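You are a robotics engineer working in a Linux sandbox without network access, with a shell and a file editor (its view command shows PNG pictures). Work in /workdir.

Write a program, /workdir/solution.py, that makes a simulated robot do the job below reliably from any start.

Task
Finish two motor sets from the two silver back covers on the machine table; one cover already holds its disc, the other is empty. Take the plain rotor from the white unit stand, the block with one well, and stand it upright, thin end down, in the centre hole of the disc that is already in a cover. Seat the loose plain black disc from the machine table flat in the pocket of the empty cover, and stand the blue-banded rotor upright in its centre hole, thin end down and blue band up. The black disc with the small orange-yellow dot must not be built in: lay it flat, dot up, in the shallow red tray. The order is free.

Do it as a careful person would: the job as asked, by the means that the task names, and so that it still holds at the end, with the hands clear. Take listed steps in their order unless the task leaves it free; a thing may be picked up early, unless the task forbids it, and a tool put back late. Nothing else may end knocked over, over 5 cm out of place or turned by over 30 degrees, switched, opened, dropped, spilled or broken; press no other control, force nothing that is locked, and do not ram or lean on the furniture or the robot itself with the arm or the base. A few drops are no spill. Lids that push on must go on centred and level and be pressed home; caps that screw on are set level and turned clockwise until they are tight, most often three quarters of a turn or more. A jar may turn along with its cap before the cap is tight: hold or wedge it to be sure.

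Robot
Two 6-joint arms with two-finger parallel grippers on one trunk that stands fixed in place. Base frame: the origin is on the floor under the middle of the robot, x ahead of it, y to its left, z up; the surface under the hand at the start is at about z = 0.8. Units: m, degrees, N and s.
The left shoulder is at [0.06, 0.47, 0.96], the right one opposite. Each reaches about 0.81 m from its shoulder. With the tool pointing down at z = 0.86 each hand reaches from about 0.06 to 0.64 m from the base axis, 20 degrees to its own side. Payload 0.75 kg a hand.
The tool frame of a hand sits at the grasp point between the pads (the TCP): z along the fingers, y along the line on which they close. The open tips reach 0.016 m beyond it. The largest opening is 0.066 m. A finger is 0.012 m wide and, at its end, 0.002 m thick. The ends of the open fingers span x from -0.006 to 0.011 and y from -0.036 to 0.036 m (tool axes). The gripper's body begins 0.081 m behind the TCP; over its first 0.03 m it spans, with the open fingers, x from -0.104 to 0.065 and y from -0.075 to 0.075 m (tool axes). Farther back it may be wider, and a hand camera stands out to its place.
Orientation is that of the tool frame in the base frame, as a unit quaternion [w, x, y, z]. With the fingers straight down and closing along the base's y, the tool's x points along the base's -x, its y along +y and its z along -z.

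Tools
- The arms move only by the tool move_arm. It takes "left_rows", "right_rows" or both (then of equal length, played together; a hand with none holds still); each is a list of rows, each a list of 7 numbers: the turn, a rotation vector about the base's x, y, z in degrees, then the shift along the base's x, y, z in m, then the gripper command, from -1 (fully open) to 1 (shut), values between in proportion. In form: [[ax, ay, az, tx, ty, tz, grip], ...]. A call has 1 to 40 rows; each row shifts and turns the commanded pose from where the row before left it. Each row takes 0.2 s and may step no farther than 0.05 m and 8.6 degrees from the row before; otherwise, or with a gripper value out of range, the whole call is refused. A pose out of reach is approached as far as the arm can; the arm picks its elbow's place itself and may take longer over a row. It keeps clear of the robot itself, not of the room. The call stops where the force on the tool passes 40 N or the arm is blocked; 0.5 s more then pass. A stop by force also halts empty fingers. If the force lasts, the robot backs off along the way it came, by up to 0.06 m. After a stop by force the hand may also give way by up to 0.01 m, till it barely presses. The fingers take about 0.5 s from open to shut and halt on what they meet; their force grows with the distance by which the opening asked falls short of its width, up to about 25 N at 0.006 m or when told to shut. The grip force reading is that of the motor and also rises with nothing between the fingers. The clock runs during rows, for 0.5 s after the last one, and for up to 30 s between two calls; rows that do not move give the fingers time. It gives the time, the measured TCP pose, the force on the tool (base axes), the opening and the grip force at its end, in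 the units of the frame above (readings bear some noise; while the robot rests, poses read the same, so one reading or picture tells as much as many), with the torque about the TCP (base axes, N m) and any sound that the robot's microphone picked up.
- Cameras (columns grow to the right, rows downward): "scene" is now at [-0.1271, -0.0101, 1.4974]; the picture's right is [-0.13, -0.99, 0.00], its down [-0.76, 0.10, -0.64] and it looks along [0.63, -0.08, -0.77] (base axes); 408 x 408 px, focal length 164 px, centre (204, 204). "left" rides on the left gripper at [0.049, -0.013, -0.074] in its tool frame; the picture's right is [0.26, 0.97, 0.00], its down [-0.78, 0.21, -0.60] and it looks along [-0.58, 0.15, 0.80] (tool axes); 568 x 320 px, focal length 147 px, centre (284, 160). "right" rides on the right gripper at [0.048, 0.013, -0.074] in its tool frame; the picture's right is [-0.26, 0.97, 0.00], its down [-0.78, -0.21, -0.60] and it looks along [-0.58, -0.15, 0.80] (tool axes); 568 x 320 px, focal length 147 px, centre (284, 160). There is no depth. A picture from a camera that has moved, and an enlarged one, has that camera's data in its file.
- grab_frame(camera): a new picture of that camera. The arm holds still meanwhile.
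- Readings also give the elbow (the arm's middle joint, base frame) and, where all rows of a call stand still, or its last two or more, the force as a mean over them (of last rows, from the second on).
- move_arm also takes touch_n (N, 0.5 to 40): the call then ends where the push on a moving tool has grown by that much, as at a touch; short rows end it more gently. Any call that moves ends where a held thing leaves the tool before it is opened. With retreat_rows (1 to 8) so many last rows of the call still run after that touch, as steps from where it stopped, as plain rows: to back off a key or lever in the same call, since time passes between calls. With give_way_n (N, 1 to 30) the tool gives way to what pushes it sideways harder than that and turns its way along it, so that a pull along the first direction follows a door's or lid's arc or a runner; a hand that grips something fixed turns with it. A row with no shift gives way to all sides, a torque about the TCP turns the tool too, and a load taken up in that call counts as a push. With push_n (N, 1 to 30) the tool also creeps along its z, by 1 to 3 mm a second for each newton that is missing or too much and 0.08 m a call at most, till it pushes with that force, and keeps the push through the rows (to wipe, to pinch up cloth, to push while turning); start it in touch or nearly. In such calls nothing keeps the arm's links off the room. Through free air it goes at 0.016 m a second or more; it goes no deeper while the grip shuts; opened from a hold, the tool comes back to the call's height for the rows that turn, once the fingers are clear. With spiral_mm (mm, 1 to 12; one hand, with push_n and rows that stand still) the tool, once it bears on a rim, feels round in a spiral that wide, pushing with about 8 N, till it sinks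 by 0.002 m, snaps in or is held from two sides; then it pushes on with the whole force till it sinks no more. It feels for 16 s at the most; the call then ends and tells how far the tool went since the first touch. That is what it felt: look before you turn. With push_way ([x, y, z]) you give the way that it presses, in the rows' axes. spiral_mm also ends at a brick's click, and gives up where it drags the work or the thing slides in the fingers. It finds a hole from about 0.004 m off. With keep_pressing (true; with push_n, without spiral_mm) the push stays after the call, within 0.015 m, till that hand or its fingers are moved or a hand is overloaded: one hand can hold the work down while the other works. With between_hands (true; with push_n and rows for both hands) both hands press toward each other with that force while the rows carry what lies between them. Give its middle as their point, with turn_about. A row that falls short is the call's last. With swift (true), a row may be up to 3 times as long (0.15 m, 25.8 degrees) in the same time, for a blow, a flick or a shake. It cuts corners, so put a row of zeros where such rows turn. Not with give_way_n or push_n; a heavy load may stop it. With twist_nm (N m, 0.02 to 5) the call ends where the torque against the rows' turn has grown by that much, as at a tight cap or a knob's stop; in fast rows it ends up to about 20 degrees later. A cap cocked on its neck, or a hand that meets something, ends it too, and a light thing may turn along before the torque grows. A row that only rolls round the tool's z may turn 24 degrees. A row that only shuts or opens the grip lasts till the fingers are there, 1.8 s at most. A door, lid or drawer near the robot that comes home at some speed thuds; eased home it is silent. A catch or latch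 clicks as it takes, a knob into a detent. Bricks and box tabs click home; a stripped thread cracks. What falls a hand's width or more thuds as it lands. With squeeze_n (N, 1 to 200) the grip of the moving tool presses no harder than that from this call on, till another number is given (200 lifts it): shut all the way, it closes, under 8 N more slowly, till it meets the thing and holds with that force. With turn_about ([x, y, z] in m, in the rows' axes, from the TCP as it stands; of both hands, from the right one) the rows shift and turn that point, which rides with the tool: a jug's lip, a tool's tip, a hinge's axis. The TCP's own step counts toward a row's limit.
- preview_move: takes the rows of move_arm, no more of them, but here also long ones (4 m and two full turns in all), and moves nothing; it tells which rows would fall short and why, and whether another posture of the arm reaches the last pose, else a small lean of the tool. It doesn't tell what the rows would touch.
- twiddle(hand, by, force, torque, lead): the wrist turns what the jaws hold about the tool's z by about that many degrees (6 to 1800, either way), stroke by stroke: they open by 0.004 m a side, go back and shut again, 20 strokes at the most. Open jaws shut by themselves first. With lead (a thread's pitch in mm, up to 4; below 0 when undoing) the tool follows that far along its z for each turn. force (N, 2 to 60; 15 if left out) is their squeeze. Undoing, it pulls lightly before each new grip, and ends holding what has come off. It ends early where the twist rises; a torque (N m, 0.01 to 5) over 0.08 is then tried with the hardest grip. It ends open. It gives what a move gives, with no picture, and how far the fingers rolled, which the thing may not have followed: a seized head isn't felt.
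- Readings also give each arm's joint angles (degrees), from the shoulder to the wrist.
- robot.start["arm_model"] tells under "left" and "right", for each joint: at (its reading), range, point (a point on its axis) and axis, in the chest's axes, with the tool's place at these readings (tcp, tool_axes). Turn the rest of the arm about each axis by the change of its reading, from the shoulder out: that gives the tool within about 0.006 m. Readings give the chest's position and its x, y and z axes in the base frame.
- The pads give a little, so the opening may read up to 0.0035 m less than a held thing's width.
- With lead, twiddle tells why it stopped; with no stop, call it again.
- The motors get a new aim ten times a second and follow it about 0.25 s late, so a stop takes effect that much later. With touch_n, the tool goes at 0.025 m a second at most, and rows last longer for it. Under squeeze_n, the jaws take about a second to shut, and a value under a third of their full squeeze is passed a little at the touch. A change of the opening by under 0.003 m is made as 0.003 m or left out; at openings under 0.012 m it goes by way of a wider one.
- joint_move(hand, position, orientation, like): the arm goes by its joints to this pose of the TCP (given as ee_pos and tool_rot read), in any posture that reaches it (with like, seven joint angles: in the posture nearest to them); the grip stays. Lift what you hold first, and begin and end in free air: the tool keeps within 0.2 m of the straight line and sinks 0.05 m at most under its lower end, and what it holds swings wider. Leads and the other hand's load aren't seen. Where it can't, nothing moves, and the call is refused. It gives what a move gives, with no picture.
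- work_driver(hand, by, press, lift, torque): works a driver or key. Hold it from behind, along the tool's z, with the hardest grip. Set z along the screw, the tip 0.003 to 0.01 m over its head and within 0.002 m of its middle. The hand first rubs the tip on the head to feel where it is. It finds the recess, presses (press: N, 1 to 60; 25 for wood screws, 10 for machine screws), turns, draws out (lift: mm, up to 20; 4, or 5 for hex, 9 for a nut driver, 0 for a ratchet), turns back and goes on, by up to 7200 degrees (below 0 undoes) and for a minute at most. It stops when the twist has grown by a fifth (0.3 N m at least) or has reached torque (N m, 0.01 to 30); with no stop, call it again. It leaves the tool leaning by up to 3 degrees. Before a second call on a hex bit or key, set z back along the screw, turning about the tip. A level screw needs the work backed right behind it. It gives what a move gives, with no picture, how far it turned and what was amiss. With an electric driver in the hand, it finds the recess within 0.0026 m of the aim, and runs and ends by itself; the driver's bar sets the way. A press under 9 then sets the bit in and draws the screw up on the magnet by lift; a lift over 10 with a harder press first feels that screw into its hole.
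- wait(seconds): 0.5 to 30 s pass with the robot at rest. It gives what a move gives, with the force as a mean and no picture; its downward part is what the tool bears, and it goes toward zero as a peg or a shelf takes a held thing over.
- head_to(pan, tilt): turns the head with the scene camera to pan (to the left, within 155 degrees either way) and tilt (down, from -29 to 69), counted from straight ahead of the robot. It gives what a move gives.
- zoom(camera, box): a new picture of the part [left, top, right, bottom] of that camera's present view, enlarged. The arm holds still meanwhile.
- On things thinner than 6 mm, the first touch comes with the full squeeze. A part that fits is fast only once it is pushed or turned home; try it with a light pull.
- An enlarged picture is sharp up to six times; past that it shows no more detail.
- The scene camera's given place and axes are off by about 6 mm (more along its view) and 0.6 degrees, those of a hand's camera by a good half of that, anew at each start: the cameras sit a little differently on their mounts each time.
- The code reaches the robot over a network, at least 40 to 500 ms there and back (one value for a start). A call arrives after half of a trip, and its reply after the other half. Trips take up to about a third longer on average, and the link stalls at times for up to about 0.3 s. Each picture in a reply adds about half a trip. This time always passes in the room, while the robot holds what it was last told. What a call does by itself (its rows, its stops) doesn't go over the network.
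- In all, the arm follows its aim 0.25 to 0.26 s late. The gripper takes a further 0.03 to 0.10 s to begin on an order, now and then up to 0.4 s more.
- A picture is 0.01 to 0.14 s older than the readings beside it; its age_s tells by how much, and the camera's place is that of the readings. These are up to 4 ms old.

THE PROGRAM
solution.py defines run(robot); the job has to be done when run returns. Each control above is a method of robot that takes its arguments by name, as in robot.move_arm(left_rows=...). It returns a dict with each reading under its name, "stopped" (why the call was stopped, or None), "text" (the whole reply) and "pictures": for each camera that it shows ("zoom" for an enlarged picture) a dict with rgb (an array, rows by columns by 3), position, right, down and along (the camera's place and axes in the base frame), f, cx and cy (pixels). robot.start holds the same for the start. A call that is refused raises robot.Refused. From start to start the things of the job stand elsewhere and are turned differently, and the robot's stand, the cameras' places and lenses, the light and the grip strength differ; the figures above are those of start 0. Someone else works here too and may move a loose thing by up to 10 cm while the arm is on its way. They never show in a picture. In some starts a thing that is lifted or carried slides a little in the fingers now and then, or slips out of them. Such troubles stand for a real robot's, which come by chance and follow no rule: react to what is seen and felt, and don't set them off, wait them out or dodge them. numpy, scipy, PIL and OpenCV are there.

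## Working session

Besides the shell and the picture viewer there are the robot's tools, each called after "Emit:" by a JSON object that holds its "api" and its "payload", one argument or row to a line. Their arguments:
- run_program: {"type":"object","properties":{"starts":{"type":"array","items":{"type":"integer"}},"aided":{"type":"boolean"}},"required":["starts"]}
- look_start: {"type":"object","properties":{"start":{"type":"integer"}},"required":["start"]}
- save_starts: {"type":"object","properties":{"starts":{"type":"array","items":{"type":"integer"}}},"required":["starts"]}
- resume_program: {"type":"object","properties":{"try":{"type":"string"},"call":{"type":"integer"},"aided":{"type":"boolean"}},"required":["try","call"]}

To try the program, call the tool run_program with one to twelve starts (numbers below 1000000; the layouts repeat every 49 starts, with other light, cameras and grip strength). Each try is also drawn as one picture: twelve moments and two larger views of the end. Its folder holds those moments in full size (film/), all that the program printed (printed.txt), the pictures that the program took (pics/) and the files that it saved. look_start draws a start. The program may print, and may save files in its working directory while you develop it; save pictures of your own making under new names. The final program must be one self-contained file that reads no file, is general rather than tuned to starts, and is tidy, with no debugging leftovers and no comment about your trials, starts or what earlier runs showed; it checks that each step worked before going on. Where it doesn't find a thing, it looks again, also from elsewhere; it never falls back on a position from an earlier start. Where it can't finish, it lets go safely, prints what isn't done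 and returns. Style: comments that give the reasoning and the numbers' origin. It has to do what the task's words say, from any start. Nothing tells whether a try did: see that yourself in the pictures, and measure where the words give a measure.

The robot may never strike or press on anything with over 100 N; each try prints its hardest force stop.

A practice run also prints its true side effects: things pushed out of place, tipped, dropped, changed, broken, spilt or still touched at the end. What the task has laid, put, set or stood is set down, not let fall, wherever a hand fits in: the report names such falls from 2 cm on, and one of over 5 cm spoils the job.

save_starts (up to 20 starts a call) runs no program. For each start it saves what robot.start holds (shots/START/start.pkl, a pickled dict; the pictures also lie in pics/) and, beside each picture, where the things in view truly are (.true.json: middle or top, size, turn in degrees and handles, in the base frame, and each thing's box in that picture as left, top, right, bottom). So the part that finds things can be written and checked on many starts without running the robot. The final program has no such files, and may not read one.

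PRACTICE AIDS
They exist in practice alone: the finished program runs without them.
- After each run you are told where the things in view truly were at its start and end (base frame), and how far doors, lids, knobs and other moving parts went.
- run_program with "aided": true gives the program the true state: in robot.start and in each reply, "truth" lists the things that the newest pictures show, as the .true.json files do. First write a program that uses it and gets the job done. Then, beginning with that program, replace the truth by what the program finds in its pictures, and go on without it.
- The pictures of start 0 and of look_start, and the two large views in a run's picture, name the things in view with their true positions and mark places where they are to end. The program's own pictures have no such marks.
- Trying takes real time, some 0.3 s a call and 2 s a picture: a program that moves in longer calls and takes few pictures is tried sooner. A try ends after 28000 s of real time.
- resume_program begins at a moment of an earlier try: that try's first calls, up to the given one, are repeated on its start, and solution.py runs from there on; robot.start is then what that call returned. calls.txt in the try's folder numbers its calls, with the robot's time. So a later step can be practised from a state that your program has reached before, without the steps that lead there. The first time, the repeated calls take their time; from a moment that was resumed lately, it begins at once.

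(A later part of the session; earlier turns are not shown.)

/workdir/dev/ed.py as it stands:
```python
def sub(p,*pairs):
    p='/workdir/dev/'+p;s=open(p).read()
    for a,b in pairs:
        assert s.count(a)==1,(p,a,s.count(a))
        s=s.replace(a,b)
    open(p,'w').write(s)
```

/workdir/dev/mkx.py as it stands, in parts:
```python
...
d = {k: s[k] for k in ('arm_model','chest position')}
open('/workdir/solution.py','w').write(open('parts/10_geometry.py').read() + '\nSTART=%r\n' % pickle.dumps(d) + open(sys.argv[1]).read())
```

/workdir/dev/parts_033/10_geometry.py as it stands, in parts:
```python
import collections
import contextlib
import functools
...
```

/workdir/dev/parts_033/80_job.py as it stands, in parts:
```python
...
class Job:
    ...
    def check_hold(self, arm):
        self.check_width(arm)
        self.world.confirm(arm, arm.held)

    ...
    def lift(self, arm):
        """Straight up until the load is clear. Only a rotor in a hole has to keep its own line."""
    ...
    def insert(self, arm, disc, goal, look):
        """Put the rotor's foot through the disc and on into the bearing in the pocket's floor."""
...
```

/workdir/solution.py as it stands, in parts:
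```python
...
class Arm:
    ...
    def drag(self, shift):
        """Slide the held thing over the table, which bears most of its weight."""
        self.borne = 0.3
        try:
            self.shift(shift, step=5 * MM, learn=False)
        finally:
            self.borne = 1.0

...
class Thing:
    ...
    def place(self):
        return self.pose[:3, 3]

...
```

```bash
cd /workdir/dev; cat parts/80_job.py
```

```text
# ---------------------------------------------------------------- the job

class Job:
    """Takes, carries and sets down; every step is checked with a camera before the next."""

    ATTEMPTS, RETRIES, ROUNDS = 8, 5, 70    # grips on one thing, tries with one grip, steps in all
    # Places and headings of the left hand, mirrored for the right, that overlook half the table.
    LOOKOUTS = [((0.46, 0.24, 1.06), -50 * DEG), ((0.42, 0.12, 1.06), 0.0)]

    def __init__(self, robot):
        self.world = world = World(robot)
        self.planner, self.errors = Planner(world), (Trouble, robot.Refused)
        # What goes where, in this order: no rotor stands in the way of the first one, and the
        # pocket is filled before the dotted disc passes over it and might fall in.
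        self.anchors = {world.plain_rotor: world.built_in_disc, world.plain_disc: world.empty_cover,
                        world.dotted_disc: world.tray, world.blue_rotor: world.plain_disc}
        self.attempts, self.retries, self.searches = collections.Counter(), 0, 0
        self.relays = collections.Counter()     # tries left to take up a thing that fell into its berth

    def has_berth(self, thing):
        """Whether the place for a thing is known and, for the blue-banded rotor, built."""
        anchor = self.anchors[thing]
        return self.is_done(anchor) if anchor in self.anchors else anchor.is_known

    def is_done(self, thing):
        anchor = self.anchors[thing]
        if not thing.is_known or thing.holder or not self.has_berth(thing):
            return False
        pose = inverse(anchor.pose) @ thing.pose
        if anchor is self.world.tray:
            return Tray.holds(pose) and tilt_of(pose) < 4 * DEG
        if is_disc(thing):
            return thing.is_seated and thing.host is anchor
        foot = apply(pose, Rotor.FOOT * UP)
        return np.hypot(*foot[:2]) < 4 * MM and foot[2] < -15 * MM and tilt_of(pose) < 6 * DEG

    def berth_of(self, thing):
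        anchor = self.anchors[thing]
        if anchor is self.world.tray:
            places = apply(frame(axes=anchor.pose[:3, :3]), [(x * MM, y * MM, Tray.FLOOR + Disc.THICKNESS)
                                                             for x in (-22, 0, 22) for y in (-22, 0, 22)])
            return Berth(anchor, [frame(place, turn) for place in places for turn in HEADINGS], rise=45 * MM)
        if is_disc(thing):      # the pocket has no room for fingers, so they come to rest on its rim
            place, touching = (Cover.TOP - RIM_BELOW_TIPS + Disc.THICKNESS) * UP, (anchor,)
            return Berth(anchor, [frame(place, turn) for turn in HEADINGS], touching)
        place, touching = -(Cover.seat[2, 3] + Rotor.FOOT) * UP, (anchor, anchor.host)
        return Berth(anchor, [frame(place, turn) for turn in HEADINGS], touching, rise=45 * MM)

    def park(self, arm):
        """Beside the work, where the head sees past the arm."""
        place = 0.33, np.sign(arm.chain.shoulder[1]) * 0.44, 1.04
        if np.linalg.norm(arm.tool[:3, 3] - place) > 0.03:
            self.planner.travel(arm, frame(place, attitude(0, 0)))

    def make_way(self, arm):
        for other in self.world.arms:
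            if other is not arm:
                self.park(other)

    def take(self, thing, arm, grip, stance):
        world, part = self.world, inverse(grip)
        out = way_out(thing, thing.pose, thing.pose @ stance @ grip)

        def short_of_it(share, more=0.0):
            """The pose at which the thing would lie in a hand that is still on its way in."""
            return shifted(thing.pose, share * out + more * unit(out))

        arm.set_jaws(opening_for(thing))
        stands = [short_of_it(1, more) @ stance @ grip for more in (0.05, 0.025, 0)]
        self.planner.travel(arm, next((tool for tool in stands if arm.joints_for(tool) is not None), stands[-1]))
        world.measure_fingers(arm)
        world.confirm(arm, thing)
        world.look_round(arm, 2, thing)
        arm.line(part, short_of_it(1))
        world.confirm(arm, thing)
        arm.settle(part, short_of_it(1), spreads((1.5, 1.5, 3), (1.5, 1.5, 4)))
        out = way_out(thing, thing.pose, arm.tool)
        arm.line(part, short_of_it(0, 2 * MM), step=5 * MM)
        world.confirm(arm, thing)
        arm.settle(part, thing.pose, spreads((1.2, 1.2, 0.8) if is_disc(thing) else 2, (1.5, 1.5, 4)))
        arm.set_jaws(0)
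        # The jaws centre the thing. Its y is laid along them, as it can slide only across that.
        local = inverse(arm.tool) @ thing.pose
        across = unit(np.cross([0, 1, 0], local[:3, 2]))
        local = frame(local[:3, 3] * [1, 0, 1], np.c_[across, np.cross(local[:3, 2], across), local[:3, 2]])
        thing.put(arm.tool @ local, spreads((1, 0.5, 1), (1.5, 2, 0)), arm)
        arm.held, arm.held_width, self.retries = thing, 2 * thing.shape.RADIUS - 1.5 * MM, 0
        self.check_hold(arm)
        self.relays[thing] = 0

    def check_hold(self, arm):
        self.check_width(arm)
        self.world.confirm(arm, arm.held)

    def check_width(self, arm):
        """The pads give by up to 3.5 mm. A rotor that slides down is caught by its thin shaft."""
        thing, reading = arm.held, f"the fingers, which read {arm.opening / MM:.0f} mm"
        if abs(arm.opening - arm.held_width) < 4 * MM:
            return
        if not is_disc(thing) and arm.opening > 8 * MM:
            self.world.find_in_hand(arm)
            raise Trouble(f"the {thing.name} has slid in {reading}")
        if thing is self.world.dotted_disc and thing.place[2] > TABLE_Z + 25 * MM:
            self.relays[thing] = 2      # even if it has landed in the tray, it is to be laid there
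        if is_disc(thing):              # it may now hide the bearing
            self.world.empty_cover.bare_shape = Cover
        thing.lose()
        raise Trouble(f"the {thing.name} is not in {reading}")

    def lift(self, arm):
        """Straight up until the load is clear. Only a rotor in a hole has to keep its own line."""
        thing = arm.held
        if is_lying(thing, thing.pose) and thing.lowest < TABLE_Z + 4 * MM:
            shift = self.planner.way_in(arm, thing, thing.pose, inverse(thing.local))[1]
            if shift.any():
                arm.drag(shift)
        if is_disc(thing) or tilt_of(thing.pose) > 25 * DEG:
            way, tolerance = UP, spreads((3, 3, 0.3), (1, 1, 3))
        else:
            way, tolerance = thing.pose[:3, 2], spreads(0.1, (0.1, 0.1, 3))
        goal = shifted(thing.pose, self.planner.rise_to_clear(thing) * way)
        for _ in range(3):
            if thing.place[2] > goal[2, 3] - 7 * MM:
                return
            arm.line(thing.local, goal, 4 * MM, tolerance)
        raise Trouble(f"the {thing.name} does not come up")

    def bring_over(self, arm, berth):
        """Carry the load to above a berth. Gives its pose there as a function of the height."""
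        grip = inverse(arm.held.local)
        merit, choice = self.planner.best_choice(arm, arm.held, grip, berth)
        if merit == -np.inf:
            raise Trouble(f"the {arm.side} hand cannot set the {arm.held.name} down there")
        self.planner.travel(arm, berth.pose(choice, berth.rise) @ grip)
        return functools.partial(berth.pose, choice)

    def set_down(self, arm, berth):
        world, thing, host = self.world, arm.held, berth.anchor.host or berth.anchor

        def look():
            self.check_hold(arm)
            return world.confirm(arm, host)

        self.lift(arm)
        self.check_hold(arm)
        goal = self.bring_over(arm, berth)
        look()
        world.look_round(arm, 2, host)
        if not is_disc(thing):
            self.insert(arm, berth.anchor, goal, look)
            self.let_go(arm, host.pose @ Rotor.on_foot, spreads(0.5, (0.7, 0.7, 0)), host)
            world.confirm(arm, host)
            if not world.look(arm, thing):
                thing.lose()
                raise Trouble(f"the {thing.name} is not seen upright in its cover")
            return
        arm.line(thing.local, goal(10 * MM))
        if host is world.tray:      # its wall may now hide half of the disc
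            self.check_width(arm)
            world.confirm(arm, host)
            self.lower_disc(arm, goal, 4)
            self.let_go(arm, goal(0), spreads((4, 4, 1), (1, 1, 0)), host)
            world.confirm(arm, thing)
        else:
            look()
            self.lower_disc(arm, goal, 0.8)
            self.let_go(arm, host.pose @ Cover.seat, spreads((1.5, 1.5, 0), 0), host)
            self.check_seat(arm, thing)

    def lower_disc(self, arm, goal, play):
        """Centre it to within the play (mm) for where it passes a pocket's rim, and bring it to rest."""
        part = arm.held.local
        arm.settle(part, shifted(goal(2 * MM), 3.5 * MM * arm.arc(part)), spreads((play, play, 2), (1.5, 1.5, 4)), 8)
        for below in (1.5, 4, 8):
            arm.dip(part, goal(-below * MM))
            if arm.held.place[2] < goal(1.2 * MM)[2, 3]:
                break

    def check_seat(self, arm, disc):
        """A disc that has caught on the pocket's rim slopes by 10 degrees and lies 5 mm too high."""
        world, cover = self.world, disc.host
        world.belief.loosen(disc.name, spreads((1.5, 1.5, 3), (6, 6, 0)))
        world.confirm(arm, cover)
        if not world.look(arm, disc):
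            disc.lose()
            raise Trouble(f"the {disc.name} does not show in the pocket")
        if disc.local[2, 3] - Cover.seat[2, 3] < 2.5 * MM and tilt_of(disc.local) < 5 * DEG:
            disc.is_seated, cover.bare_shape = True, Cover
            disc.put(cover.pose @ Cover.seat, spreads((1.5, 1.5, 0.2), (0.1, 0.1, 0)), host=cover)
            world.look(arm, cover)

    def push_home(self, disc):
        """Look closely at a disc that lies over the pocket. If it has caught on the rim, the shut
        fingertips push its high edge toward the middle, where it drops in."""
        cover, height = disc.host, Cover.TOP + 4 * MM

        def point_at(*places):
            arm, axes = self.planner.pointer(places, (disc, cover))
            self.make_way(arm)
            self.planner.travel(arm, frame(places[0], axes) @ inverse(Gripper.POINT))
            return arm, Gripper.POINT @ frame(axes=axes.T)

        arm, _ = point_at(cover.place + 75 * MM * UP)
        self.check_seat(arm, disc)
        if not disc.is_seated:
            high = -unit(disc.pose[:3, 2] * [1, 1, 0])
            start = (disc.place - cover.place) * [1, 1, 0] + (Disc.RADIUS + 12 * MM) * high + height * UP
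            end = (Cover.POCKET - 3 * MM) * high + height * UP
            arm, tip = point_at(*(cover.place + place for place in (start + 30 * MM * UP, start, end)))
            self.world.confirm(arm, cover)
            arm.set_jaws(0)
            arm.line(tip, frame(cover.place + start))
            arm.settle(tip, frame(cover.place + start), spreads((3, 3, 1), 5))
            arm.line(tip, frame(cover.place + end), step=2 * MM)
            arm.line(tip, frame(cover.place + 75 * MM * UP))
            arm.set_jaws(opening_for(disc))
            disc.put(cover.pose @ Cover.seat, spreads((1.5, 1.5, 0), 0), host=cover)
            self.check_seat(arm, disc)

    def insert(self, arm, disc, goal, look):
        """Put the rotor's foot through the disc and on into the bearing in the pocket's floor."""
        world, rotor, cover, depth = self.world, arm.held, disc.host, Cover.seat[2, 3]

        def foot_to(height, back=0.0):
            """The foot, and its goal at a height over the disc's face, or farther back on its arc."""
            foot = rotor.local @ Rotor.foot
            return foot, shifted(goal(depth + height) @ Rotor.foot, aside * [1, 1, 0] + back * arm.arc(foot))

        def height():
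            return -arm.miss(arm.joints, *foot_to(0))[0][2]

        def look_twice():
            if not any([look(), world.look(None, cover)]):
                raise Trouble("no camera shows the hole")

        def enters(level, back):
            """Line up for a hole's mouth and dip into it; whether the foot gets past."""
            arm.settle(*foot_to(level - 0.5 * MM, back), spreads((0.6, 0.6, 1.5), (1.5, 1.5, 5)))
            for below in (4.5, 6, 9):
                arm.dip(*foot_to(level - below * MM))
                if height() < level - 2.5 * MM:
                    return True
            return False

        # The hand's camera is unsure along its line of sight, which the head sees from the side.
        # If the foot still lands on the hub, the hole is felt for all round; the foot's chamfer
        # finds it from 1.5 mm off.
        for aside in np.vstack([0 * UP, 0 * UP, 2.3 * MM * circle(6)[[0, 3, 1, 4, 2, 5]]]):
            arm.line(*foot_to(6 * MM))
            look_twice()
            if enters(0, 3.5 * MM):
                break
        else:
            raise Trouble("the rotor does not go into the disc")
        # The disc has 2 mm of play and now goes along with the foot, but the bearing is in the
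        # cover's middle. After a miss, the disc shows where the foot really is.
        aside = aside + cover.place - disc.place
        for around in np.vstack([0 * UP, 1.3 * MM * circle(4), 0 * UP]):
            if enters(-Disc.THICKNESS, 4.5 * MM):
                break
            arm.line(*foot_to(-5 * MM))
            world.belief.loosen(disc.name, disc.sliding(1.5, 0))
            look_twice()
            aside = (rotor.pose @ Rotor.foot)[:3, 3] + cover.place - 2 * disc.place + around
        else:
            raise Trouble("the rotor does not go into the bearing")
        for _ in range(3):
            arm.line(*foot_to(-depth - 3 * MM), step=3 * MM, learn=False)
            if height() < -depth + 4 * MM:
                return
        raise Trouble("the rotor does not go home")

    def let_go(self, arm, pose, sigma, host=None):
        """Open and draw back; the thing should then be at this pose, give or take sigma."""
        thing, arm.held = arm.held, None
        thing.put(pose, sigma, host=host)
        arm.set_jaws(opening_for(thing))
        arm.shift(way_out(thing, pose, arm.tool) + (30 * MM * UP if is_disc(thing) else 0), step=5 * MM)

    def put_aside(self, arm, berth=None):
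        """Lay what a hand holds on a free place of the table. This has to work even unseen."""
        thing = arm.held
        berth = berth or Berth(None, [pose for spare in self.planner.spare_berths(thing) for pose in spare.poses])
        self.lift(arm)
        goal = self.bring_over(arm, berth)
        self.check_width(arm)
        self.world.look_round(arm, 2)
        arm.line(thing.local, goal(10 * MM))
        arm.line(thing.local, goal(-4 * MM), step=3 * MM, learn=False)
        self.let_go(arm, goal(0), spreads(0.5, 0.3))
        self.world.belief.loosen(thing.name, thing.sliding(5, 5))

    def put_down_here(self, arm):
        """The last resort with a load: lower it where it is, until it meets something."""
        thing = arm.held
        with contextlib.suppress(*self.errors):
            arm.shift((TABLE_Z - thing.lowest) * UP, step=3 * MM, learn=False)
        with contextlib.suppress(*self.errors):
            self.let_go(arm, thing.pose, spreads(5, 5))
        thing.lose()

    def withdraw(self, arm):
        """Open an empty hand and draw it off whatever it is near: along its fingers, or else up."""
        if arm.grip > 0.9:
            arm.set_jaws(min(arm.opening + 14 * MM, 66 * MM))
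        for way in -arm.tool[:3, 2], UP:
            if self.planner.free_room(arm, arm.joints) < 10 * MM:
                with contextlib.suppress(Trouble):
                    arm.shift(52 * MM * way, step=5 * MM)

    def take_stock(self):
        """Clear the head's view and look at everything."""
        for arm in self.world.arms:
            self.withdraw(arm)
            self.park(arm)
            self.world.measure_fingers(arm)
        self.world.survey()

    def search_by_hand(self):
        """Look for what the head does not find from above either half of the table."""
        self.searches += 1
        for arm in self.world.arms:
            if len(self.world.known()) < len(self.world.things):
                side = np.sign(arm.chain.shoulder[1])
                place, heading = self.LOOKOUTS[self.searches % len(self.LOOKOUTS)]
                self.planner.travel(arm, frame(np.multiply(place, (1, side, 1)), attitude(side * heading, 30 * DEG)))
                self.world.look_round(arm, 3)
                self.world.survey(arm, recheck=False)
                self.park(arm)

    def go_on_with(self, arm):
        """After trouble with a thing in the hand: find its berth again, or else lay it aside."""
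        thing = arm.held
        self.check_width(arm)
        self.retries += 1
        if self.retries > self.RETRIES + 2:
            return self.put_down_here(arm)
        self.lift(arm)
        for eye in arm, None:
            if not self.has_berth(thing):
                self.world.survey(eye, recheck=False)
        if self.has_berth(thing) and self.retries < self.RETRIES:
            self.set_down(arm, self.berth_of(thing))
        else:
            self.put_aside(arm)

    def move(self, thing):
        """Bring a thing to its berth, or to where the other hand reaches it."""
        self.attempts[thing] += 1
        self.relays[thing] -= 1
        if thing.in_cover and thing.host is self.anchors[thing] and np.hypot(*thing.local[:2, 3]) < Cover.POCKET:
            return self.push_home(thing)
        berth = self.berth_of(thing)
        plan = self.planner.plan(thing, berth)
        if not plan:
            self.world.doubt(thing)
            raise Trouble(f"no hand can bring the {thing.name} to its place")
        (arm, grip, stance), spare = plan
        self.make_way(arm)
        self.take(thing, arm, grip, stance)
        if spare:
            self.put_aside(arm, spare)
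        else:
            self.set_down(arm, berth)

    def run(self):
        """Work until a look from the head shows all done, or nothing is left to try."""
        world, in_doubt = self.world, True
        for _ in range(self.ROUNDS):
            try:
                laden = next((arm for arm in world.arms if arm.held), None)
                if laden:
                    self.go_on_with(laden)
                    continue
                if in_doubt:
                    self.take_stock()
                ready = [thing for thing in self.anchors if thing.is_known and self.has_berth(thing)
                         and (self.relays[thing] > 0 or not self.is_done(thing)) and self.attempts[thing] < self.ATTEMPTS]
                if len(world.known()) < len(world.things) and self.searches < (1 if ready else 4):
                    self.search_by_hand()
                elif ready:
                    self.move(min(ready, key=lambda thing: self.attempts[thing] // 3))
                elif in_doubt:
                    break
                in_doubt = not ready
            except self.errors as trouble:
                print(trouble)
                in_doubt = True

    def wind_up(self):
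        """Leave nothing in the hands and say what is missing."""
        for arm in self.world.arms:
            if arm.held:
                with contextlib.suppress(*self.errors):
                    self.put_aside(arm)
            if arm.held:
                self.put_down_here(arm)
        for thing, anchor in self.anchors.items():
            if not self.is_done(thing):
                print(f"Not done: the {thing.name} is not seen in place in the {anchor.name}.")


def run(robot):
    job = Job(robot)
    try:
        job.run()
    finally:
        job.wind_up()
```

```bash
cd /workdir/dev; cat > /tmp/e.py <<'EOF'
import sys; sys.path.insert(0,'/workdir/dev')
from ed import sub
sub('parts/80_job.py',("""                arm.drag(shift)
""","""                arm.drag(shift)
                self.check_hold(arm)
"""))
sub('parts/10_geometry.py',("""import collections
import contextlib""",'''"""Finish two motor sets: a disc and an upright rotor in each cover, the dotted disc in the tray.

A rotor's foot finds its hole only from 1.5 mm off, while the arms read wrong by millimetres and
degrees and have no usable force sense. So the job is done by sight:

* Each part has a model outline, which is fitted to the edges of enlarged pictures.
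* One Kalman filter holds the parts' poses together with the errors of the arms and the cameras.
  What is held and where it is to go are seen in the same picture, so these errors cancel.
* Hand, grip and way are chosen by the room that they leave and by what the shoulder can lift.
* Each step is checked. After any trouble the table is surveyed again and the job goes on from
  what is seen there. It ends when a last look from the head shows everything in place.

Lengths are in metres and angles in radians; a pose is a 4 x 4 matrix, and a twist is a shift
followed by a rotation vector.
"""

import collections
import contextlib'''))
EOF
python3 /tmp/e.py; ./build.sh; awk 'length>125{print FILENAME": "FNR": "length}' parts/*.py; python3 -m pyflakes ../solution.py 2>/dev/null | head; cat x_drop.py; cat st.sh sl.sh
```

```text
_DROPS = {'plain rotor': 2, 'blue-banded rotor': 2, 'dotted disc': 2, 'plain disc': 1}
_RNG = {}
_bring = Job.bring_over
def _bo(self, arm, berth):
    rng = _RNG.setdefault('r', np.random.default_rng(int(arm.robot.start['left_ee_pos'][0] * 1e5) + _SEED)); name = arm.held.name
    if _DROPS[name] <= 0 or berth.anchor is None: return _bring(self, arm, berth)
    _DROPS[name] -= 1; old_follow, old_relieve = arm.follow, self.planner.relieve; state = dict(relieving=False)
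    def relieve(a):
        state['relieving'] = True
        try: old_relieve(a)
        finally: state['relieving'] = False
    def follow(path, learn=True):
        if state['relieving']: return old_follow(path, learn)
        k = rng.integers(1, len(path) + 1); old_follow(path[:k], learn); _log('DROP', name, '%d/%d' % (k, len(path)), arm.held.place / MM, 'tilt %.0f' % (tilt_of(arm.held.pose) / DEG))
        arm.set_jaws(66 * MM); arm.set_jaws(0); raise Trouble('provoked')
    arm.follow, self.planner.relieve = follow, relieve
    try: return _bring(self, arm, berth)
    finally: del arm.follow, self.planner.relieve
Job.bring_over = _bo
_SEED = 0
_print2 = print
def print(*a, **k):
    if 'file' in k: return _print(*a, **k)
    _log('PRINT', *a)
    if str(a[0]).startswith('Not'): _print(*a)
#!/bin/bash
# st.sh RUN : one line of events per start
for d in /workdir/runs/$1_start*; do r=$(basename $d); echo "$r: $(./lg.sh $r | awk '/TAKE/{printf " T:%s%s/%s%s", substr($4,1,1), substr($5,1,1), substr($6,1,1), $8} /SET/{printf " S"} / dip /{printf "."} /PUSH/{printf " PUSH"} /DRAG/{printf "d"} /DROP/{printf " DROP"} /HERE/{printf " HERE"} /ASIDE/{printf " ASIDE"} /SEARCH/{printf " SEARCH"} /INHAND/{printf " INHAND"} /STOCK/{printf " |"} /MISSING/{printf " miss:%s",$4} /PRINT/{printf " !"} /Traceback/{printf " CRASH"}')"; done
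#!/bin/bash
for d in "$@"; do r=$(basename $d); [ -f $d/log.txt ] && ./lg.sh $r | awk -v r=$r '/TAKE/{n=$4" "$5} /taken/{t=$1;m=""} / line miss| travel |relieved| edge | dip /{m=m substr($3,1,1)} /left the tool|has slid|not in the fingers/{ if($1!=last && ($0 ~ /left the tool|has slid/ || prev !~ /provoked|left the tool/)) {print r, n, "dt", $1-t, m, $9,$10,$11; last=$1}} {prev=$0}'; done | cut -c1-100
```

Emit:
{"api": "run_program", "payload": {
  "starts": [32,66,67,56,57,58,59,60],
  "aided": true
}}

```text
start 32: the program ran to its end; ended at 270 s after 189 calls; force stops 0; side effects: none; picture: runs/034_start32/film.png
truly, at the start (base frame, m): rotor middle [0.477, 0.065, 0.912], turned -90.0 degrees; inertia disc bore top [0.415, 0.23, 0.798], turned -102.0 degrees; inertia disc middle [0.326, -0.228, 0.804], turned -167.0 degrees; back cover pocket top [0.437, -0.078, 0.813], turned 81.0 degrees; blue banded rotor middle [0.455, -0.252, 0.82], turned -90.0 degrees; inertia disc bore top [0.326, -0.228, 0.785], turned 16.0 degrees; test disc middle [0.306, 0.088, 0.806], turned 53.0 degrees; red reject tray top [0.637, -0.264, 0.803], turned -174.0 degrees; bench scale middle [0.41, -0.45, 0.809], turned -90.0 degrees; arbor press ram middle [0.66, -0.45, 1.123], slid to 0.0 (shut 0.0, open 0.039); back cover middle [0.437, -0.078, 0.812], turned 83.0 degrees; bench scale tare button middle [0.324, -0.505, 0.819], slid to -0.0 (shut 0.0, open 0.002); top drawer middle [0.436, 0.626, 0.637], slid to 0.0 (shut 0.0, open 0.34); red reject tray middle [0.637, -0.264, 0.815], turned -174.0 degrees; arbor press lever middle [0.666, -0.495, 1.228], turned to -0.0 degrees (shut 0.0, open 90.0); white unit stand middle [0.477, 0.065, 0.834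], turned -90.0 degrees
truly, at the end (base frame, m): rotor middle [0.414, 0.23, 0.88], turned -109.0 degrees; inertia disc bore top [0.414, 0.23, 0.798], turned -103.0 degrees; inertia disc middle [0.438, -0.078, 0.817], turned -91.0 degrees; back cover pocket top [0.438, -0.077, 0.813], turned 81.0 degrees; blue banded rotor middle [0.439, -0.077, 0.88], turned 70.0 degrees; inertia disc bore top [0.438, -0.078, 0.798], turned 92.0 degrees; test disc middle [0.636, -0.265, 0.81], turned 13.0 degrees; red reject tray top [0.637, -0.264, 0.803], turned -174.0 degrees; bench scale tare button middle [0.324, -0.505, 0.819], slid to -0.0 (shut 0.0, open 0.002); bench scale middle [0.41, -0.45, 0.809], turned -90.0 degrees; gauge measure button middle [0.345, -0.668, 0.842], slid to -0.0 (shut 0.0, open 0.004); inertia disc middle [0.414, 0.23, 0.817], turned -91.0 degrees; gauge probe middle [0.4, -0.744, 0.955], slid to -0.0 (shut 0.0, open 0.06); back cover middle [0.413, 0.23, 0.812], turned -90.0 degrees; arbor press ram middle [0.66, -0.45, 1.123], slid to 0.0 (shut 0.0, open 0.039); press power switch middle [0.576, 0.25, 0.844], turned to 90.0 degrees (shut 0.0, open 90.0)
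truly, parts that move: arbor press ram slides from 0 (shut) to 39 (open) mm: 0 at the start, 0 to 0 on the way, 0 at the end; bench scale tare button slides from 0 (shut) to 2 (open) mm: -0 at the start, -0 to -0 on the way, -0 at the end; top drawer slides from 0 (shut) to 340 (open) mm: 0 at the start, 0 to 0 on the way, 0 at the end; arbor press lever turns from 0 (shut) to 90 (open) degrees: -0 at the start, -0 to -0 on the way, -0 at the end; gauge measure button slides from 0 (shut) to 4 (open) mm: -0 at the start, -0 to -0 on the way, -0 at the end; gauge probe slides from 0 (shut) to 60 (open) mm: -0 at the start, -0 to -0 on the way, -0 at the end; press power switch turns from 0 (shut) to 90 (open) degrees: 90 at the start, 90 to 90 on the way, 90 at the end; index button slides from 0 (shut) to 4 (open) mm: -0 at the start, -0 to -0 on the way, -0 at the end
the right camera does not show the plain disc where it should be

start 66: the program ran to its end; ended at 325 s after 165 calls; force stops 0; side effects: none; picture: runs/034_start66/film.png
truly, at the start (base frame, m): rotor middle [0.477, 0.065, 0.912], turned -90.0 degrees; inertia disc bore top [0.415, 0.23, 0.798], turned -102.0 degrees; inertia disc middle [0.315, -0.169, 0.804], turned -174.0 degrees; back cover pocket top [0.466, -0.154, 0.813], turned 106.0 degrees; blue banded rotor middle [0.455, -0.253, 0.82], turned -90.0 degrees; inertia disc bore top [0.315, -0.169, 0.785], turned 9.0 degrees; test disc middle [0.339, 0.125, 0.806], turned -109.0 degrees; red reject tray top [0.709, -0.255, 0.803], turned 159.0 degrees; back cover middle [0.466, -0.154, 0.812], turned 108.0 degrees; top drawer middle [0.436, 0.626, 0.637], slid to 0.0 (shut 0.0, open 0.34); bench scale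 middle [0.41, -0.45, 0.809], turned -90.0 degrees; white unit stand middle [0.477, 0.065, 0.834], turned -90.0 degrees; bench scale tare button middle [0.324, -0.505, 0.819], slid to -0.0 (shut 0.0, open 0.002); arbor press ram middle [0.66, -0.45, 1.123], slid to 0.0 (shut 0.0, open 0.039)
truly, at the end (base frame, m): rotor middle [0.416, 0.229, 0.88], turned -91.0 degrees; inertia disc bore top [0.415, 0.23, 0.798], turned -102.0 degrees; inertia disc middle [0.466, -0.154, 0.817], turned -176.0 degrees; back cover pocket top [0.466, -0.154, 0.813], turned 106.0 degrees; blue banded rotor middle [0.466, -0.153, 0.88], turned 83.0 degrees; inertia disc bore top [0.466, -0.154, 0.798], turned 7.0 degrees; test disc middle [0.687, -0.247, 0.81], turned -177.0 degrees; red reject tray top [0.709, -0.255, 0.803], turned 159.0 degrees; bench scale tare button middle [0.324, -0.505, 0.819], slid to -0.0 (shut 0.0, open 0.002); bench scale middle [0.41, -0.45, 0.809], turned -90.0 degrees; gauge measure button middle [0.345, -0.668, 0.842], slid to -0.0 (shut 0.0, open 0.004); inertia disc middle [0.415, 0.23, 0.817], turned -90.0 degrees; gauge probe middle [0.4, -0.744, 0.955], slid to -0.0 (shut 0.0, open 0.06); back cover middle [0.415, 0.23, 0.812], turned -90.0 degrees; arbor press ram middle [0.66, -0.45, 1.123], slid to 0.0 (shut 0.0, open 0.039); press power switch middle [0.576, 0.25, 0.844], turned to 90.0 degrees (shut 0.0, open 90.0)
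truly, parts that move: top drawer slides from 0 (shut) to 340 (open) mm: 0 at the start, 0 to 0 on the way, 0 at the end; bench scale tare button slides from 0 (shut) to 2 (open) mm: -0 at the start, -0 to -0 on the way, -0 at the end; arbor press ram slides from 0 (shut) to 39 (open) mm: 0 at the start, 0 to 0 on the way, 0 at the end; gauge measure button slides from 0 (shut) to 4 (open) mm: -0 at the start, -0 to -0 on the way, -0 at the end; gauge probe slides from 0 (shut) to 60 (open) mm: -0 at the start, -0 to -0 on the way, -0 at the end; arbor press lever turns from 0 (shut) to 90 (open) degrees: -0 at the start, -0 to -0 on the way, -0 at the end; press power switch turns from 0 (shut) to 90 (open) degrees: 90 at the start, 90 to 90 on the way, 90 at the end; index button slides from 0 (shut) to 4 (open) mm: -0 at the start, -0 to -0 on the way, -0 at the end

start 67: the program ran to its end; ended at 435 s after 267 calls; force stops 0; side effects: none; picture: runs/034_start67/film.png
truly, at the start (base frame, m): rotor middle [0.527, 0.065, 0.912], turned -90.0 degrees; inertia disc bore top [0.465, 0.23, 0.798], turned -102.0 degrees; inertia disc middle [0.35, -0.11, 0.804], turned 96.0 degrees; back cover pocket top [0.495, -0.075, 0.813], turned 20.0 degrees; blue banded rotor middle [0.505, -0.253, 0.82], turned -90.0 degrees; inertia disc bore top [0.35, -0.11, 0.785], turned -81.0 degrees; test disc middle [0.399, 0.072, 0.806], turned -80.0 degrees; red reject tray top [0.698, -0.262, 0.803], turned -20.0 degrees; bench scale middle [0.46, -0.45, 0.809], turned -90.0 degrees; back cover middle [0.495, -0.075, 0.812], turned 22.0 degrees; bench scale tare button middle [0.374, -0.505, 0.819], slid to -0.0 (shut 0.0, open 0.002); arbor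 press ram middle [0.71, -0.45, 1.123], slid to 0.0 (shut 0.0, open 0.039); red reject tray middle [0.698, -0.262, 0.815], turned -20.0 degrees; white unit stand middle [0.527, 0.065, 0.834], turned -90.0 degrees; arbor press lever middle [0.716, -0.495, 1.228], turned to -0.0 degrees (shut 0.0, open 90.0); top drawer middle [0.486, 0.626, 0.637], slid to 0.0 (shut 0.0, open 0.34)
truly, at the end (base frame, m): rotor middle [0.466, 0.23, 0.88], turned -103.0 degrees; inertia disc bore top [0.465, 0.23, 0.798], turned -102.0 degrees; inertia disc middle [0.495, -0.076, 0.817], turned 95.0 degrees; back cover pocket top [0.495, -0.076, 0.813], turned 19.0 degrees; blue banded rotor middle [0.496, -0.076, 0.88], turned -149.0 degrees; inertia disc bore top [0.495, -0.076, 0.798], turned -82.0 degrees; test disc middle [0.674, -0.255, 0.81], turned -140.0 degrees; red reject tray top [0.698, -0.262, 0.803], turned -20.0 degrees; bench scale tare button middle [0.374, -0.505, 0.819], slid to -0.0 (shut 0.0, open 0.002); bench scale middle [0.46, -0.45, 0.809], turned -90.0 degrees; gauge measure button middle [0.395, -0.668, 0.842], slid to -0.0 (shut 0.0, open 0.004); inertia disc middle [0.465, 0.23, 0.817], turned -90.0 degrees; back cover middle [0.465, 0.23, 0.812], turned -90.0 degrees; back button middle [0.622, 0.4, 0.839], slid to -0.0 (shut 0.0, open 0.004); arbor press ram middle [0.71, -0.45, 1.123], slid to 0.0 (shut 0.0, open 0.039); press power switch middle [0.626, 0.25, 0.844], turned to 90.0 degrees (shut 0.0, open 90.0)
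truly, parts that move: bench scale tare button slides from 0 (shut) to 2 (open) mm: -0 at the start, -0 to -0 on the way, -0 at the end; arbor press ram slides from 0 (shut) to 39 (open) mm: 0 at the start, 0 to 0 on the way, 0 at the end; arbor press lever turns from 0 (shut) to 90 (open) degrees: -0 at the start, -0 to -0 on the way, -0 at the end; top drawer slides from 0 (shut) to 340 (open) mm: 0 at the start, 0 to 0 on the way, 0 at the end; gauge measure button slides from 0 (shut) to 4 (open) mm: -0 at the start, -0 to -0 on the way, -0 at the end; gauge probe slides from 0 (shut) to 60 (open) mm: -0 at the start, -0 to -0 on the way, -0 at the end; back button slides from 0 (shut) to 4 (open) mm: -0 at the start, -0 to -0 on the way, -0 at the end; index button slides from 0 (shut) to 4 (open) mm: -0 at the start, -0 to -0 on the way, -0 at the end
the right arm stopped: stopped in row 6 (right hand): the held thing left the tool; the commanded pose is now the measured one
the dotted disc is not in the fingers, which read 0 mm
the right camera does not show the blue-banded rotor where it should be
the rotor does not go home
the rotor does not go home

start 56: the program ran to its end; ended at 267 s after 180 calls; force stops 2, the hardest at 40 N; side effects: none; picture: runs/034_start56/film.png
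truly, at the start (base frame, m): rotor middle [0.527, 0.065, 0.912], turned -90.0 degrees; inertia disc bore top [0.465, 0.23, 0.798], turned -102.0 degrees; inertia disc middle [0.364, -0.126, 0.804], turned -146.0 degrees; back cover pocket top [0.519, -0.06, 0.813], turned -172.0 degrees; blue banded rotor middle [0.505, -0.252, 0.82], turned -90.0 degrees; inertia disc bore top [0.364, -0.126, 0.785], turned 37.0 degrees; test disc middle [0.395, 0.14, 0.806], turned 78.0 degrees; red reject tray top [0.713, -0.247, 0.803], turned 118.0 degrees; inertia disc middle [0.465, 0.23, 0.817], turned -90.0 degrees; back cover middle [0.465, 0.23, 0.812], turned -90.0 degrees; white unit stand middle [0.527, 0.065, 0.834], turned -90.0 degrees; back cover middle [0.519, -0.06, 0.812], turned -170.0 degrees; press power switch middle [0.626, 0.25, 0.844], turned to 90.0 degrees (shut 0.0, open 90.0); red emergency stop middle [0.665, 0.195, 0.858], slid to 0.0 (shut 0.0, open 0.008); counter reset button middle [0.622, 0.3, 0.839], slid to -0.0 (shut 0.0, open 0.004); green rack middle [0.645, 0.01, 0.811], turned -90.0 degrees
truly, at the end (base frame, m): rotor middle [0.465, 0.23, 0.88], turned -107.0 degrees; inertia disc bore top [0.464, 0.23, 0.798], turned -102.0 degrees; inertia disc middle [0.518, -0.061, 0.817], turned -130.0 degrees; back cover pocket top [0.518, -0.061, 0.813], turned -172.0 degrees; blue banded rotor middle [0.519, -0.061, 0.88], turned 69.0 degrees; inertia disc bore top [0.518, -0.061, 0.798], turned 53.0 degrees; test disc middle [0.711, -0.247, 0.81], turned 49.0 degrees; red reject tray top [0.713, -0.247, 0.803], turned 118.0 degrees; bench scale tare button middle [0.374, -0.505, 0.819], slid to -0.0 (shut 0.0, open 0.002); bench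 scale middle [0.46, -0.45, 0.809], turned -90.0 degrees; gauge measure button middle [0.395, -0.668, 0.842], slid to -0.0 (shut 0.0, open 0.004); inertia disc middle [0.464, 0.23, 0.817], turned -90.0 degrees; back cover middle [0.464, 0.23, 0.812], turned -90.0 degrees; counter reset button middle [0.622, 0.3, 0.839], slid to -0.0 (shut 0.0, open 0.004); arbor press ram middle [0.71, -0.45, 1.123], slid to 0.0 (shut 0.0, open 0.039); press power switch middle [0.626, 0.25, 0.844], turned to 90.0 degrees (shut 0.0, open 90.0)
truly, parts that move: press power switch turns from 0 (shut) to 90 (open) degrees: 90 at the start, 90 to 90 on the way, 90 at the end; red emergency stop slides from 0 (shut) to 8 (open) mm: 0 at the start, 0 to 0 on the way, 0 at the end; counter reset button slides from 0 (shut) to 4 (open) mm: -0 at the start, -0 to -0 on the way, -0 at the end; bench scale tare button slides from 0 (shut) to 2 (open) mm: -0 at the start, -0 to -0 on the way, -0 at the end; gauge measure button slides from 0 (shut) to 4 (open) mm: -0 at the start, -0 to -0 on the way, -0 at the end; gauge probe slides from 0 (shut) to 60 (open) mm: -0 at the start, -0 to -0 on the way, -0 at the end; arbor press ram slides from 0 (shut) to 39 (open) mm: 0 at the start, 0 to 0 on the way, 0 at the end; index button slides from 0 (shut) to 4 (open) mm: -0 at the start, -0 to -0 on the way, -0 at the end
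the right arm stopped: stopped in row 10 (right hand): the force on the tool passed its limit at 40 N (the readings are from after the stop); the commanded pose is now the measured one
the right arm stopped: stopped in row 10 (right hand): the force on the tool passed its limit at 40 N (the readings are from after the stop); the commanded pose is now the measured one

start 57: the program ran to its end; ended at 325 s after 175 calls; force stops 0; side effects: none; picture: runs/034_start57/film.png
truly, at the start (base frame, m): rotor middle [0.477, 0.065, 0.912], turned -90.0 degrees; inertia disc bore top [0.415, 0.23, 0.798], turned -102.0 degrees; inertia disc middle [0.346, -0.162, 0.804], turned 164.0 degrees; back cover pocket top [0.469, -0.136, 0.813], turned -131.0 degrees; blue banded rotor middle [0.455, -0.253, 0.82], turned -90.0 degrees; inertia disc bore top [0.346, -0.162, 0.785], turned -13.0 degrees; test disc middle [0.306, 0.079, 0.806], turned -42.0 degrees; red reject tray top [0.643, -0.229, 0.803], turned 86.0 degrees; index button middle [0.572, 0.45, 0.839], slid to -0.0 (shut 0.0, open 0.004); back cover middle [0.469, -0.136, 0.812], turned -129.0 degrees; top drawer middle [0.436, 0.626, 0.637], slid to 0.0 (shut 0.0, open 0.34); back button middle [0.572, 0.4, 0.839], slid to -0.0 (shut 0.0, open 0.004); white unit stand middle [0.477, 0.065, 0.834], turned -90.0 degrees; bench scale middle [0.41, -0.45, 0.809], turned -90.0 degrees; arbor press ram middle [0.66, -0.45, 1.123], slid to 0.0 (shut 0.0, open 0.039); bench scale tare button middle [0.324, -0.505, 0.819], slid to -0.0 (shut 0.0, open 0.002)
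truly, at the end (base frame, m): rotor middle [0.415, 0.23, 0.88], turned 175.0 degrees; inertia disc bore top [0.414, 0.231, 0.798], turned -101.0 degrees; inertia disc middle [0.467, -0.135, 0.817], turned 148.0 degrees; back cover pocket top [0.467, -0.135, 0.813], turned -131.0 degrees; blue banded rotor middle [0.467, -0.135, 0.88], turned 85.0 degrees; inertia disc bore top [0.467, -0.135, 0.798], turned -29.0 degrees; test disc middle [0.62, -0.227, 0.81], turned -88.0 degrees; red reject tray top [0.643, -0.229, 0.803], turned 86.0 degrees; bench scale tare button middle [0.324, -0.505, 0.819], slid to -0.0 (shut 0.0, open 0.002); bench scale middle [0.41, -0.45, 0.809], turned -90.0 degrees; gauge measure button middle [0.345, -0.668, 0.842], slid to -0.0 (shut 0.0, open 0.004); inertia disc middle [0.414, 0.231, 0.817], turned -89.0 degrees; gauge probe middle [0.4, -0.744, 0.955], slid to -0.0 (shut 0.0, open 0.06); back cover middle [0.414, 0.23, 0.812], turned -90.0 degrees; arbor press ram middle [0.66, -0.45, 1.123], slid to 0.0 (shut 0.0, open 0.039); arbor press lever middle [0.666, -0.495, 1.228], turned to -0.0 degrees (shut 0.0, open 90.0)
truly, parts that move: index button slides from 0 (shut) to 4 (open) mm: -0 at the start, -0 to -0 on the way, -0 at the end; top drawer slides from 0 (shut) to 340 (open) mm: 0 at the start, 0 to 0 on the way, 0 at the end; back button slides from 0 (shut) to 4 (open) mm: -0 at the start, -0 to -0 on the way, -0 at the end; arbor press ram slides from 0 (shut) to 39 (open) mm: 0 at the start, 0 to 0 on the way, 0 at the end; bench scale tare button slides from 0 (shut) to 2 (open) mm: -0 at the start, -0 to -0 on the way, -0 at the end; gauge measure button slides from 0 (shut) to 4 (open) mm: -0 at the start, -0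 to -0 on the way, -0 at the end; gauge probe slides from 0 (shut) to 60 (open) mm: -0 at the start, -0 to -0 on the way, -0 at the end; red emergency stop slides from 0 (shut) to 8 (open) mm: 0 at the start, 0 to 0 on the way, 0 at the end

start 58: the program ran to its end; ended at 254 s after 164 calls; force stops 0; side effects: none; picture: runs/034_start58/film.png
truly, at the start (base frame, m): rotor middle [0.477, 0.065, 0.912], turned -90.0 degrees; inertia disc bore top [0.415, 0.23, 0.798], turned -102.0 degrees; inertia disc middle [0.308, -0.199, 0.804], turned 55.0 degrees; back cover pocket top [0.442, -0.096, 0.813], turned -82.0 degrees; blue banded rotor middle [0.455, -0.252, 0.82], turned -90.0 degrees; inertia disc bore top [0.308, -0.199, 0.785], turned -122.0 degrees; test disc middle [0.333, 0.06, 0.806], turned 46.0 degrees; red reject tray top [0.732, -0.225, 0.803], turned 103.0 degrees; top drawer middle [0.436, 0.626, 0.637], slid to 0.0 (shut 0.0, open 0.34); back cover middle [0.442, -0.096, 0.812], turned -80.0 degrees; bench scale middle [0.41, -0.45, 0.809], turned -90.0 degrees; arbor press ram middle [0.66, -0.45, 1.123], slid to 0.0 (shut 0.0, open 0.039)
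truly, at the end (base frame, m): rotor middle [0.417, 0.229, 0.88], turned 172.0 degrees; inertia disc bore top [0.416, 0.23, 0.798], turned -102.0 degrees; inertia disc middle [0.442, -0.096, 0.817], turned 55.0 degrees; back cover pocket top [0.442, -0.096, 0.813], turned -82.0 degrees; blue banded rotor middle [0.443, -0.096, 0.88], turned 82.0 degrees; inertia disc bore top [0.442, -0.096, 0.798], turned -122.0 degrees; test disc middle [0.714, -0.253, 0.81], turned 43.0 degrees; red reject tray top [0.732, -0.225, 0.803], turned 103.0 degrees; bench scale tare button middle [0.324, -0.505, 0.819], slid to -0.0 (shut 0.0, open 0.002); bench scale middle [0.41, -0.45, 0.809], turned -90.0 degrees; gauge measure button middle [0.345, -0.668, 0.842], slid to -0.0 (shut 0.0, open 0.004); inertia disc middle [0.416, 0.23, 0.817], turned -90.0 degrees; back cover middle [0.416, 0.23, 0.812], turned -90.0 degrees; gauge probe middle [0.4, -0.744, 0.955], slid to -0.0 (shut 0.0, open 0.06); arbor press ram middle [0.66, -0.45, 1.123], slid to 0.0 (shut 0.0, open 0.039); press power switch middle [0.576, 0.25, 0.844], turned to 90.0 degrees (shut 0.0, open 90.0)
truly, parts that move: top drawer slides from 0 (shut) to 340 (open) mm: 0 at the start, 0 to 0 on the way, 0 at the end; arbor press ram slides from 0 (shut) to 39 (open) mm: 0 at the start, 0 to 0 on the way, 0 at the end; gauge measure button slides from 0 (shut) to 4 (open) mm: -0 at the start, -0 to -0 on the way, -0 at the end; gauge probe slides from 0 (shut) to 60 (open) mm: -0 at the start, -0 to -0 on the way, -0 at the end; arbor press lever turns from 0 (shut) to 90 (open) degrees: -0 at the start, -0 to -0 on the way, -0 at the end; gauge air valve turns from 0 (shut) to 90 (open) degrees: 0 at the start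, 0 to 0 on the way, 0 at the end; bench scale tare button slides from 0 (shut) to 2 (open) mm: -0 at the start, -0 to -0 on the way, -0 at the end; press power switch turns from 0 (shut) to 90 (open) degrees: 90 at the start, 90 to 90 on the way, 90 at the end

start 59: the program ran to its end; ended at 347 s after 202 calls; force stops 0; side effects: none; picture: runs/034_start59/film.png
truly, at the start (base frame, m): rotor middle [0.477, 0.065, 0.912], turned -90.0 degrees; inertia disc bore top [0.415, 0.23, 0.798], turned -102.0 degrees; inertia disc middle [0.31, -0.106, 0.804], turned 155.0 degrees; back cover pocket top [0.431, -0.133, 0.813], turned 109.0 degrees; blue banded rotor middle [0.455, -0.253, 0.82], turned -90.0 degrees; inertia disc bore top [0.31, -0.106, 0.785], turned -22.0 degrees; test disc middle [0.317, 0.021, 0.806], turned -120.0 degrees; red reject tray top [0.714, -0.27, 0.803], turned -179.0 degrees; back cover middle [0.431, -0.133, 0.812], turned 111.0 degrees; white unit stand middle [0.477, 0.065, 0.834], turned -90.0 degrees; top drawer middle [0.436, 0.626, 0.637], slid to 0.0 (shut 0.0, open 0.34); bench scale middle [0.41, -0.45, 0.809], turned -90.0 degrees; green rack middle [0.595, 0.01, 0.811], turned -90.0 degrees; bench scale tare button middle [0.324, -0.505, 0.819], slid to -0.0 (shut 0.0, open 0.002)
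truly, at the end (base frame, m): rotor middle [0.416, 0.229, 0.88], turned -93.0 degrees; inertia disc bore top [0.416, 0.23, 0.798], turned -102.0 degrees; inertia disc middle [0.43, -0.134, 0.817], turned 170.0 degrees; back cover pocket top [0.43, -0.135, 0.813], turned 111.0 degrees; blue banded rotor middle [0.43, -0.134, 0.88], turned 84.0 degrees; inertia disc bore top [0.43, -0.134, 0.798], turned -7.0 degrees; test disc middle [0.69, -0.276, 0.81], turned 137.0 degrees; red reject tray top [0.715, -0.274, 0.803], turned -177.0 degrees; bench scale tare button middle [0.324, -0.505, 0.819], slid to -0.0 (shut 0.0, open 0.002); bench scale middle [0.41, -0.45, 0.809], turned -90.0 degrees; gauge measure button middle [0.345, -0.668, 0.842], slid to -0.0 (shut 0.0, open 0.004); inertia disc middle [0.416, 0.23, 0.817], turned -90.0 degrees; gauge probe middle [0.4, -0.744, 0.955], slid to -0.0 (shut 0.0, open 0.06); back cover middle [0.415, 0.23, 0.812], turned -90.0 degrees; arbor press ram middle [0.66, -0.45, 1.123], slid to 0.0 (shut 0.0, open 0.039); press power switch middle [0.576, 0.25, 0.844], turned to 90.0 degrees (shut 0.0, open 90.0)
truly, parts that move: top drawer slides from 0 (shut) to 340 (open) mm: 0 at the start, 0 to 0 on the way, 0 at the end; bench scale tare button slides from 0 (shut) to 2 (open) mm: -0 at the start, -0 to -0 on the way, -0 at the end; gauge measure button slides from 0 (shut) to 4 (open) mm: -0 at the start, -0 to -0 on the way, -0 at the end; gauge probe slides from 0 (shut) to 60 (open) mm: -0 at the start, -0 to -0 on the way, -0 at the end; arbor press ram slides from 0 (shut) to 39 (open) mm: 0 at the start, 0 to 0 on the way, 0 at the end; arbor press lever turns from 0 (shut) to 90 (open) degrees: -0 at the start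, -0 to -0 on the way, -0 at the end; press power switch turns from 0 (shut) to 90 (open) degrees: 90 at the start, 90 to 90 on the way, 90 at the end; index button slides from 0 (shut) to 4 (open) mm: -0 at the start, -0 to -0 on the way, -0 at the end
the right arm stopped: stopped in row 7 (right hand): the held thing left the tool; the commanded pose is now the measured one
the plain disc is not in the fingers, which read 0 mm
the right arm stopped: stopped in row 25 (right hand): the held thing left the tool; the commanded pose is now the measured one
the dotted disc is not in the fingers, which read 0 mm

start 60: the program ran to its end; ended at 251 s after 158 calls; force stops 0; side effects: none; picture: runs/034_start60/film.png
truly, at the start (base frame, m): rotor middle [0.527, 0.065, 0.912], turned -90.0 degrees; inertia disc bore top [0.465, 0.23, 0.798], turned -102.0 degrees; inertia disc middle [0.364, -0.255, 0.804], turned -164.0 degrees; back cover pocket top [0.507, -0.063, 0.813], turned -10.0 degrees; blue banded rotor middle [0.505, -0.253, 0.82], turned -90.0 degrees; inertia disc bore top [0.364, -0.255, 0.785], turned 19.0 degrees; test disc middle [0.348, 0.087, 0.806], turned -95.0 degrees; red reject tray top [0.726, -0.263, 0.803], turned 45.0 degrees; back cover middle [0.507, -0.063, 0.812], turned -8.0 degrees; bench scale middle [0.46, -0.45, 0.809], turned -90.0 degrees; index button middle [0.622, 0.45, 0.839], slid to -0.0 (shut 0.0, open 0.004); white unit stand middle [0.527, 0.065, 0.834], turned -90.0 degrees; top drawer middle [0.486, 0.626, 0.637], slid to 0.0 (shut 0.0, open 0.34); bench scale tare button middle [0.374, -0.505, 0.819], slid to -0.0 (shut 0.0, open 0.002); back button middle [0.622, 0.4, 0.839],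 slid to -0.0 (shut 0.0, open 0.004); green rack middle [0.645, 0.01, 0.811], turned -90.0 degrees
truly, at the end (base frame, m): rotor middle [0.466, 0.229, 0.88], turned -110.0 degrees; inertia disc bore top [0.465, 0.229, 0.798], turned -103.0 degrees; inertia disc middle [0.507, -0.063, 0.817], turned -107.0 degrees; back cover pocket top [0.507, -0.063, 0.813], turned -10.0 degrees; blue banded rotor middle [0.507, -0.062, 0.88], turned 69.0 degrees; inertia disc bore top [0.507, -0.063, 0.798], turned 76.0 degrees; test disc middle [0.71, -0.28, 0.81], turned -77.0 degrees; red reject tray top [0.726, -0.263, 0.803], turned 45.0 degrees; bench scale tare button middle [0.374, -0.505, 0.819], slid to -0.0 (shut 0.0, open 0.002); bench scale middle [0.46, -0.45, 0.809], turned -90.0 degrees; gauge measure button middle [0.395, -0.668, 0.842], slid to -0.0 (shut 0.0, open 0.004); inertia disc middle [0.465, 0.229, 0.817], turned -91.0 degrees; back cover middle [0.465, 0.23, 0.812], turned -90.0 degrees; index button middle [0.622, 0.45, 0.839], slid to -0.0 (shut 0.0, open 0.004); back button middle [0.622, 0.4, 0.839], slid to -0.0 (shut 0.0, open 0.004); arbor press ram middle [0.71, -0.45, 1.123], slid to 0.0 (shut 0.0, open 0.039)
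truly, parts that move: index button slides from 0 (shut) to 4 (open) mm: -0 at the start, -0 to -0 on the way, -0 at the end; top drawer slides from 0 (shut) to 340 (open) mm: 0 at the start, 0 to 0 on the way, 0 at the end; bench scale tare button slides from 0 (shut) to 2 (open) mm: -0 at the start, -0 to -0 on the way, -0 at the end; back button slides from 0 (shut) to 4 (open) mm: -0 at the start, -0 to -0 on the way, -0 at the end; gauge measure button slides from 0 (shut) to 4 (open) mm: -0 at the start, -0 to -0 on the way, -0 at the end; gauge probe slides from 0 (shut) to 60 (open) mm: -0 at the start, -0 to -0 on the way, -0 at the end; arbor press ram slides from 0 (shut) to 39 (open) mm: 0 at the start, 0 to 0 on the way, 0 at the end; red emergency stop slides from 0 (shut) to 8 (open) mm: 0 at the start, 0 to 0 on the way, 0 at the end
```

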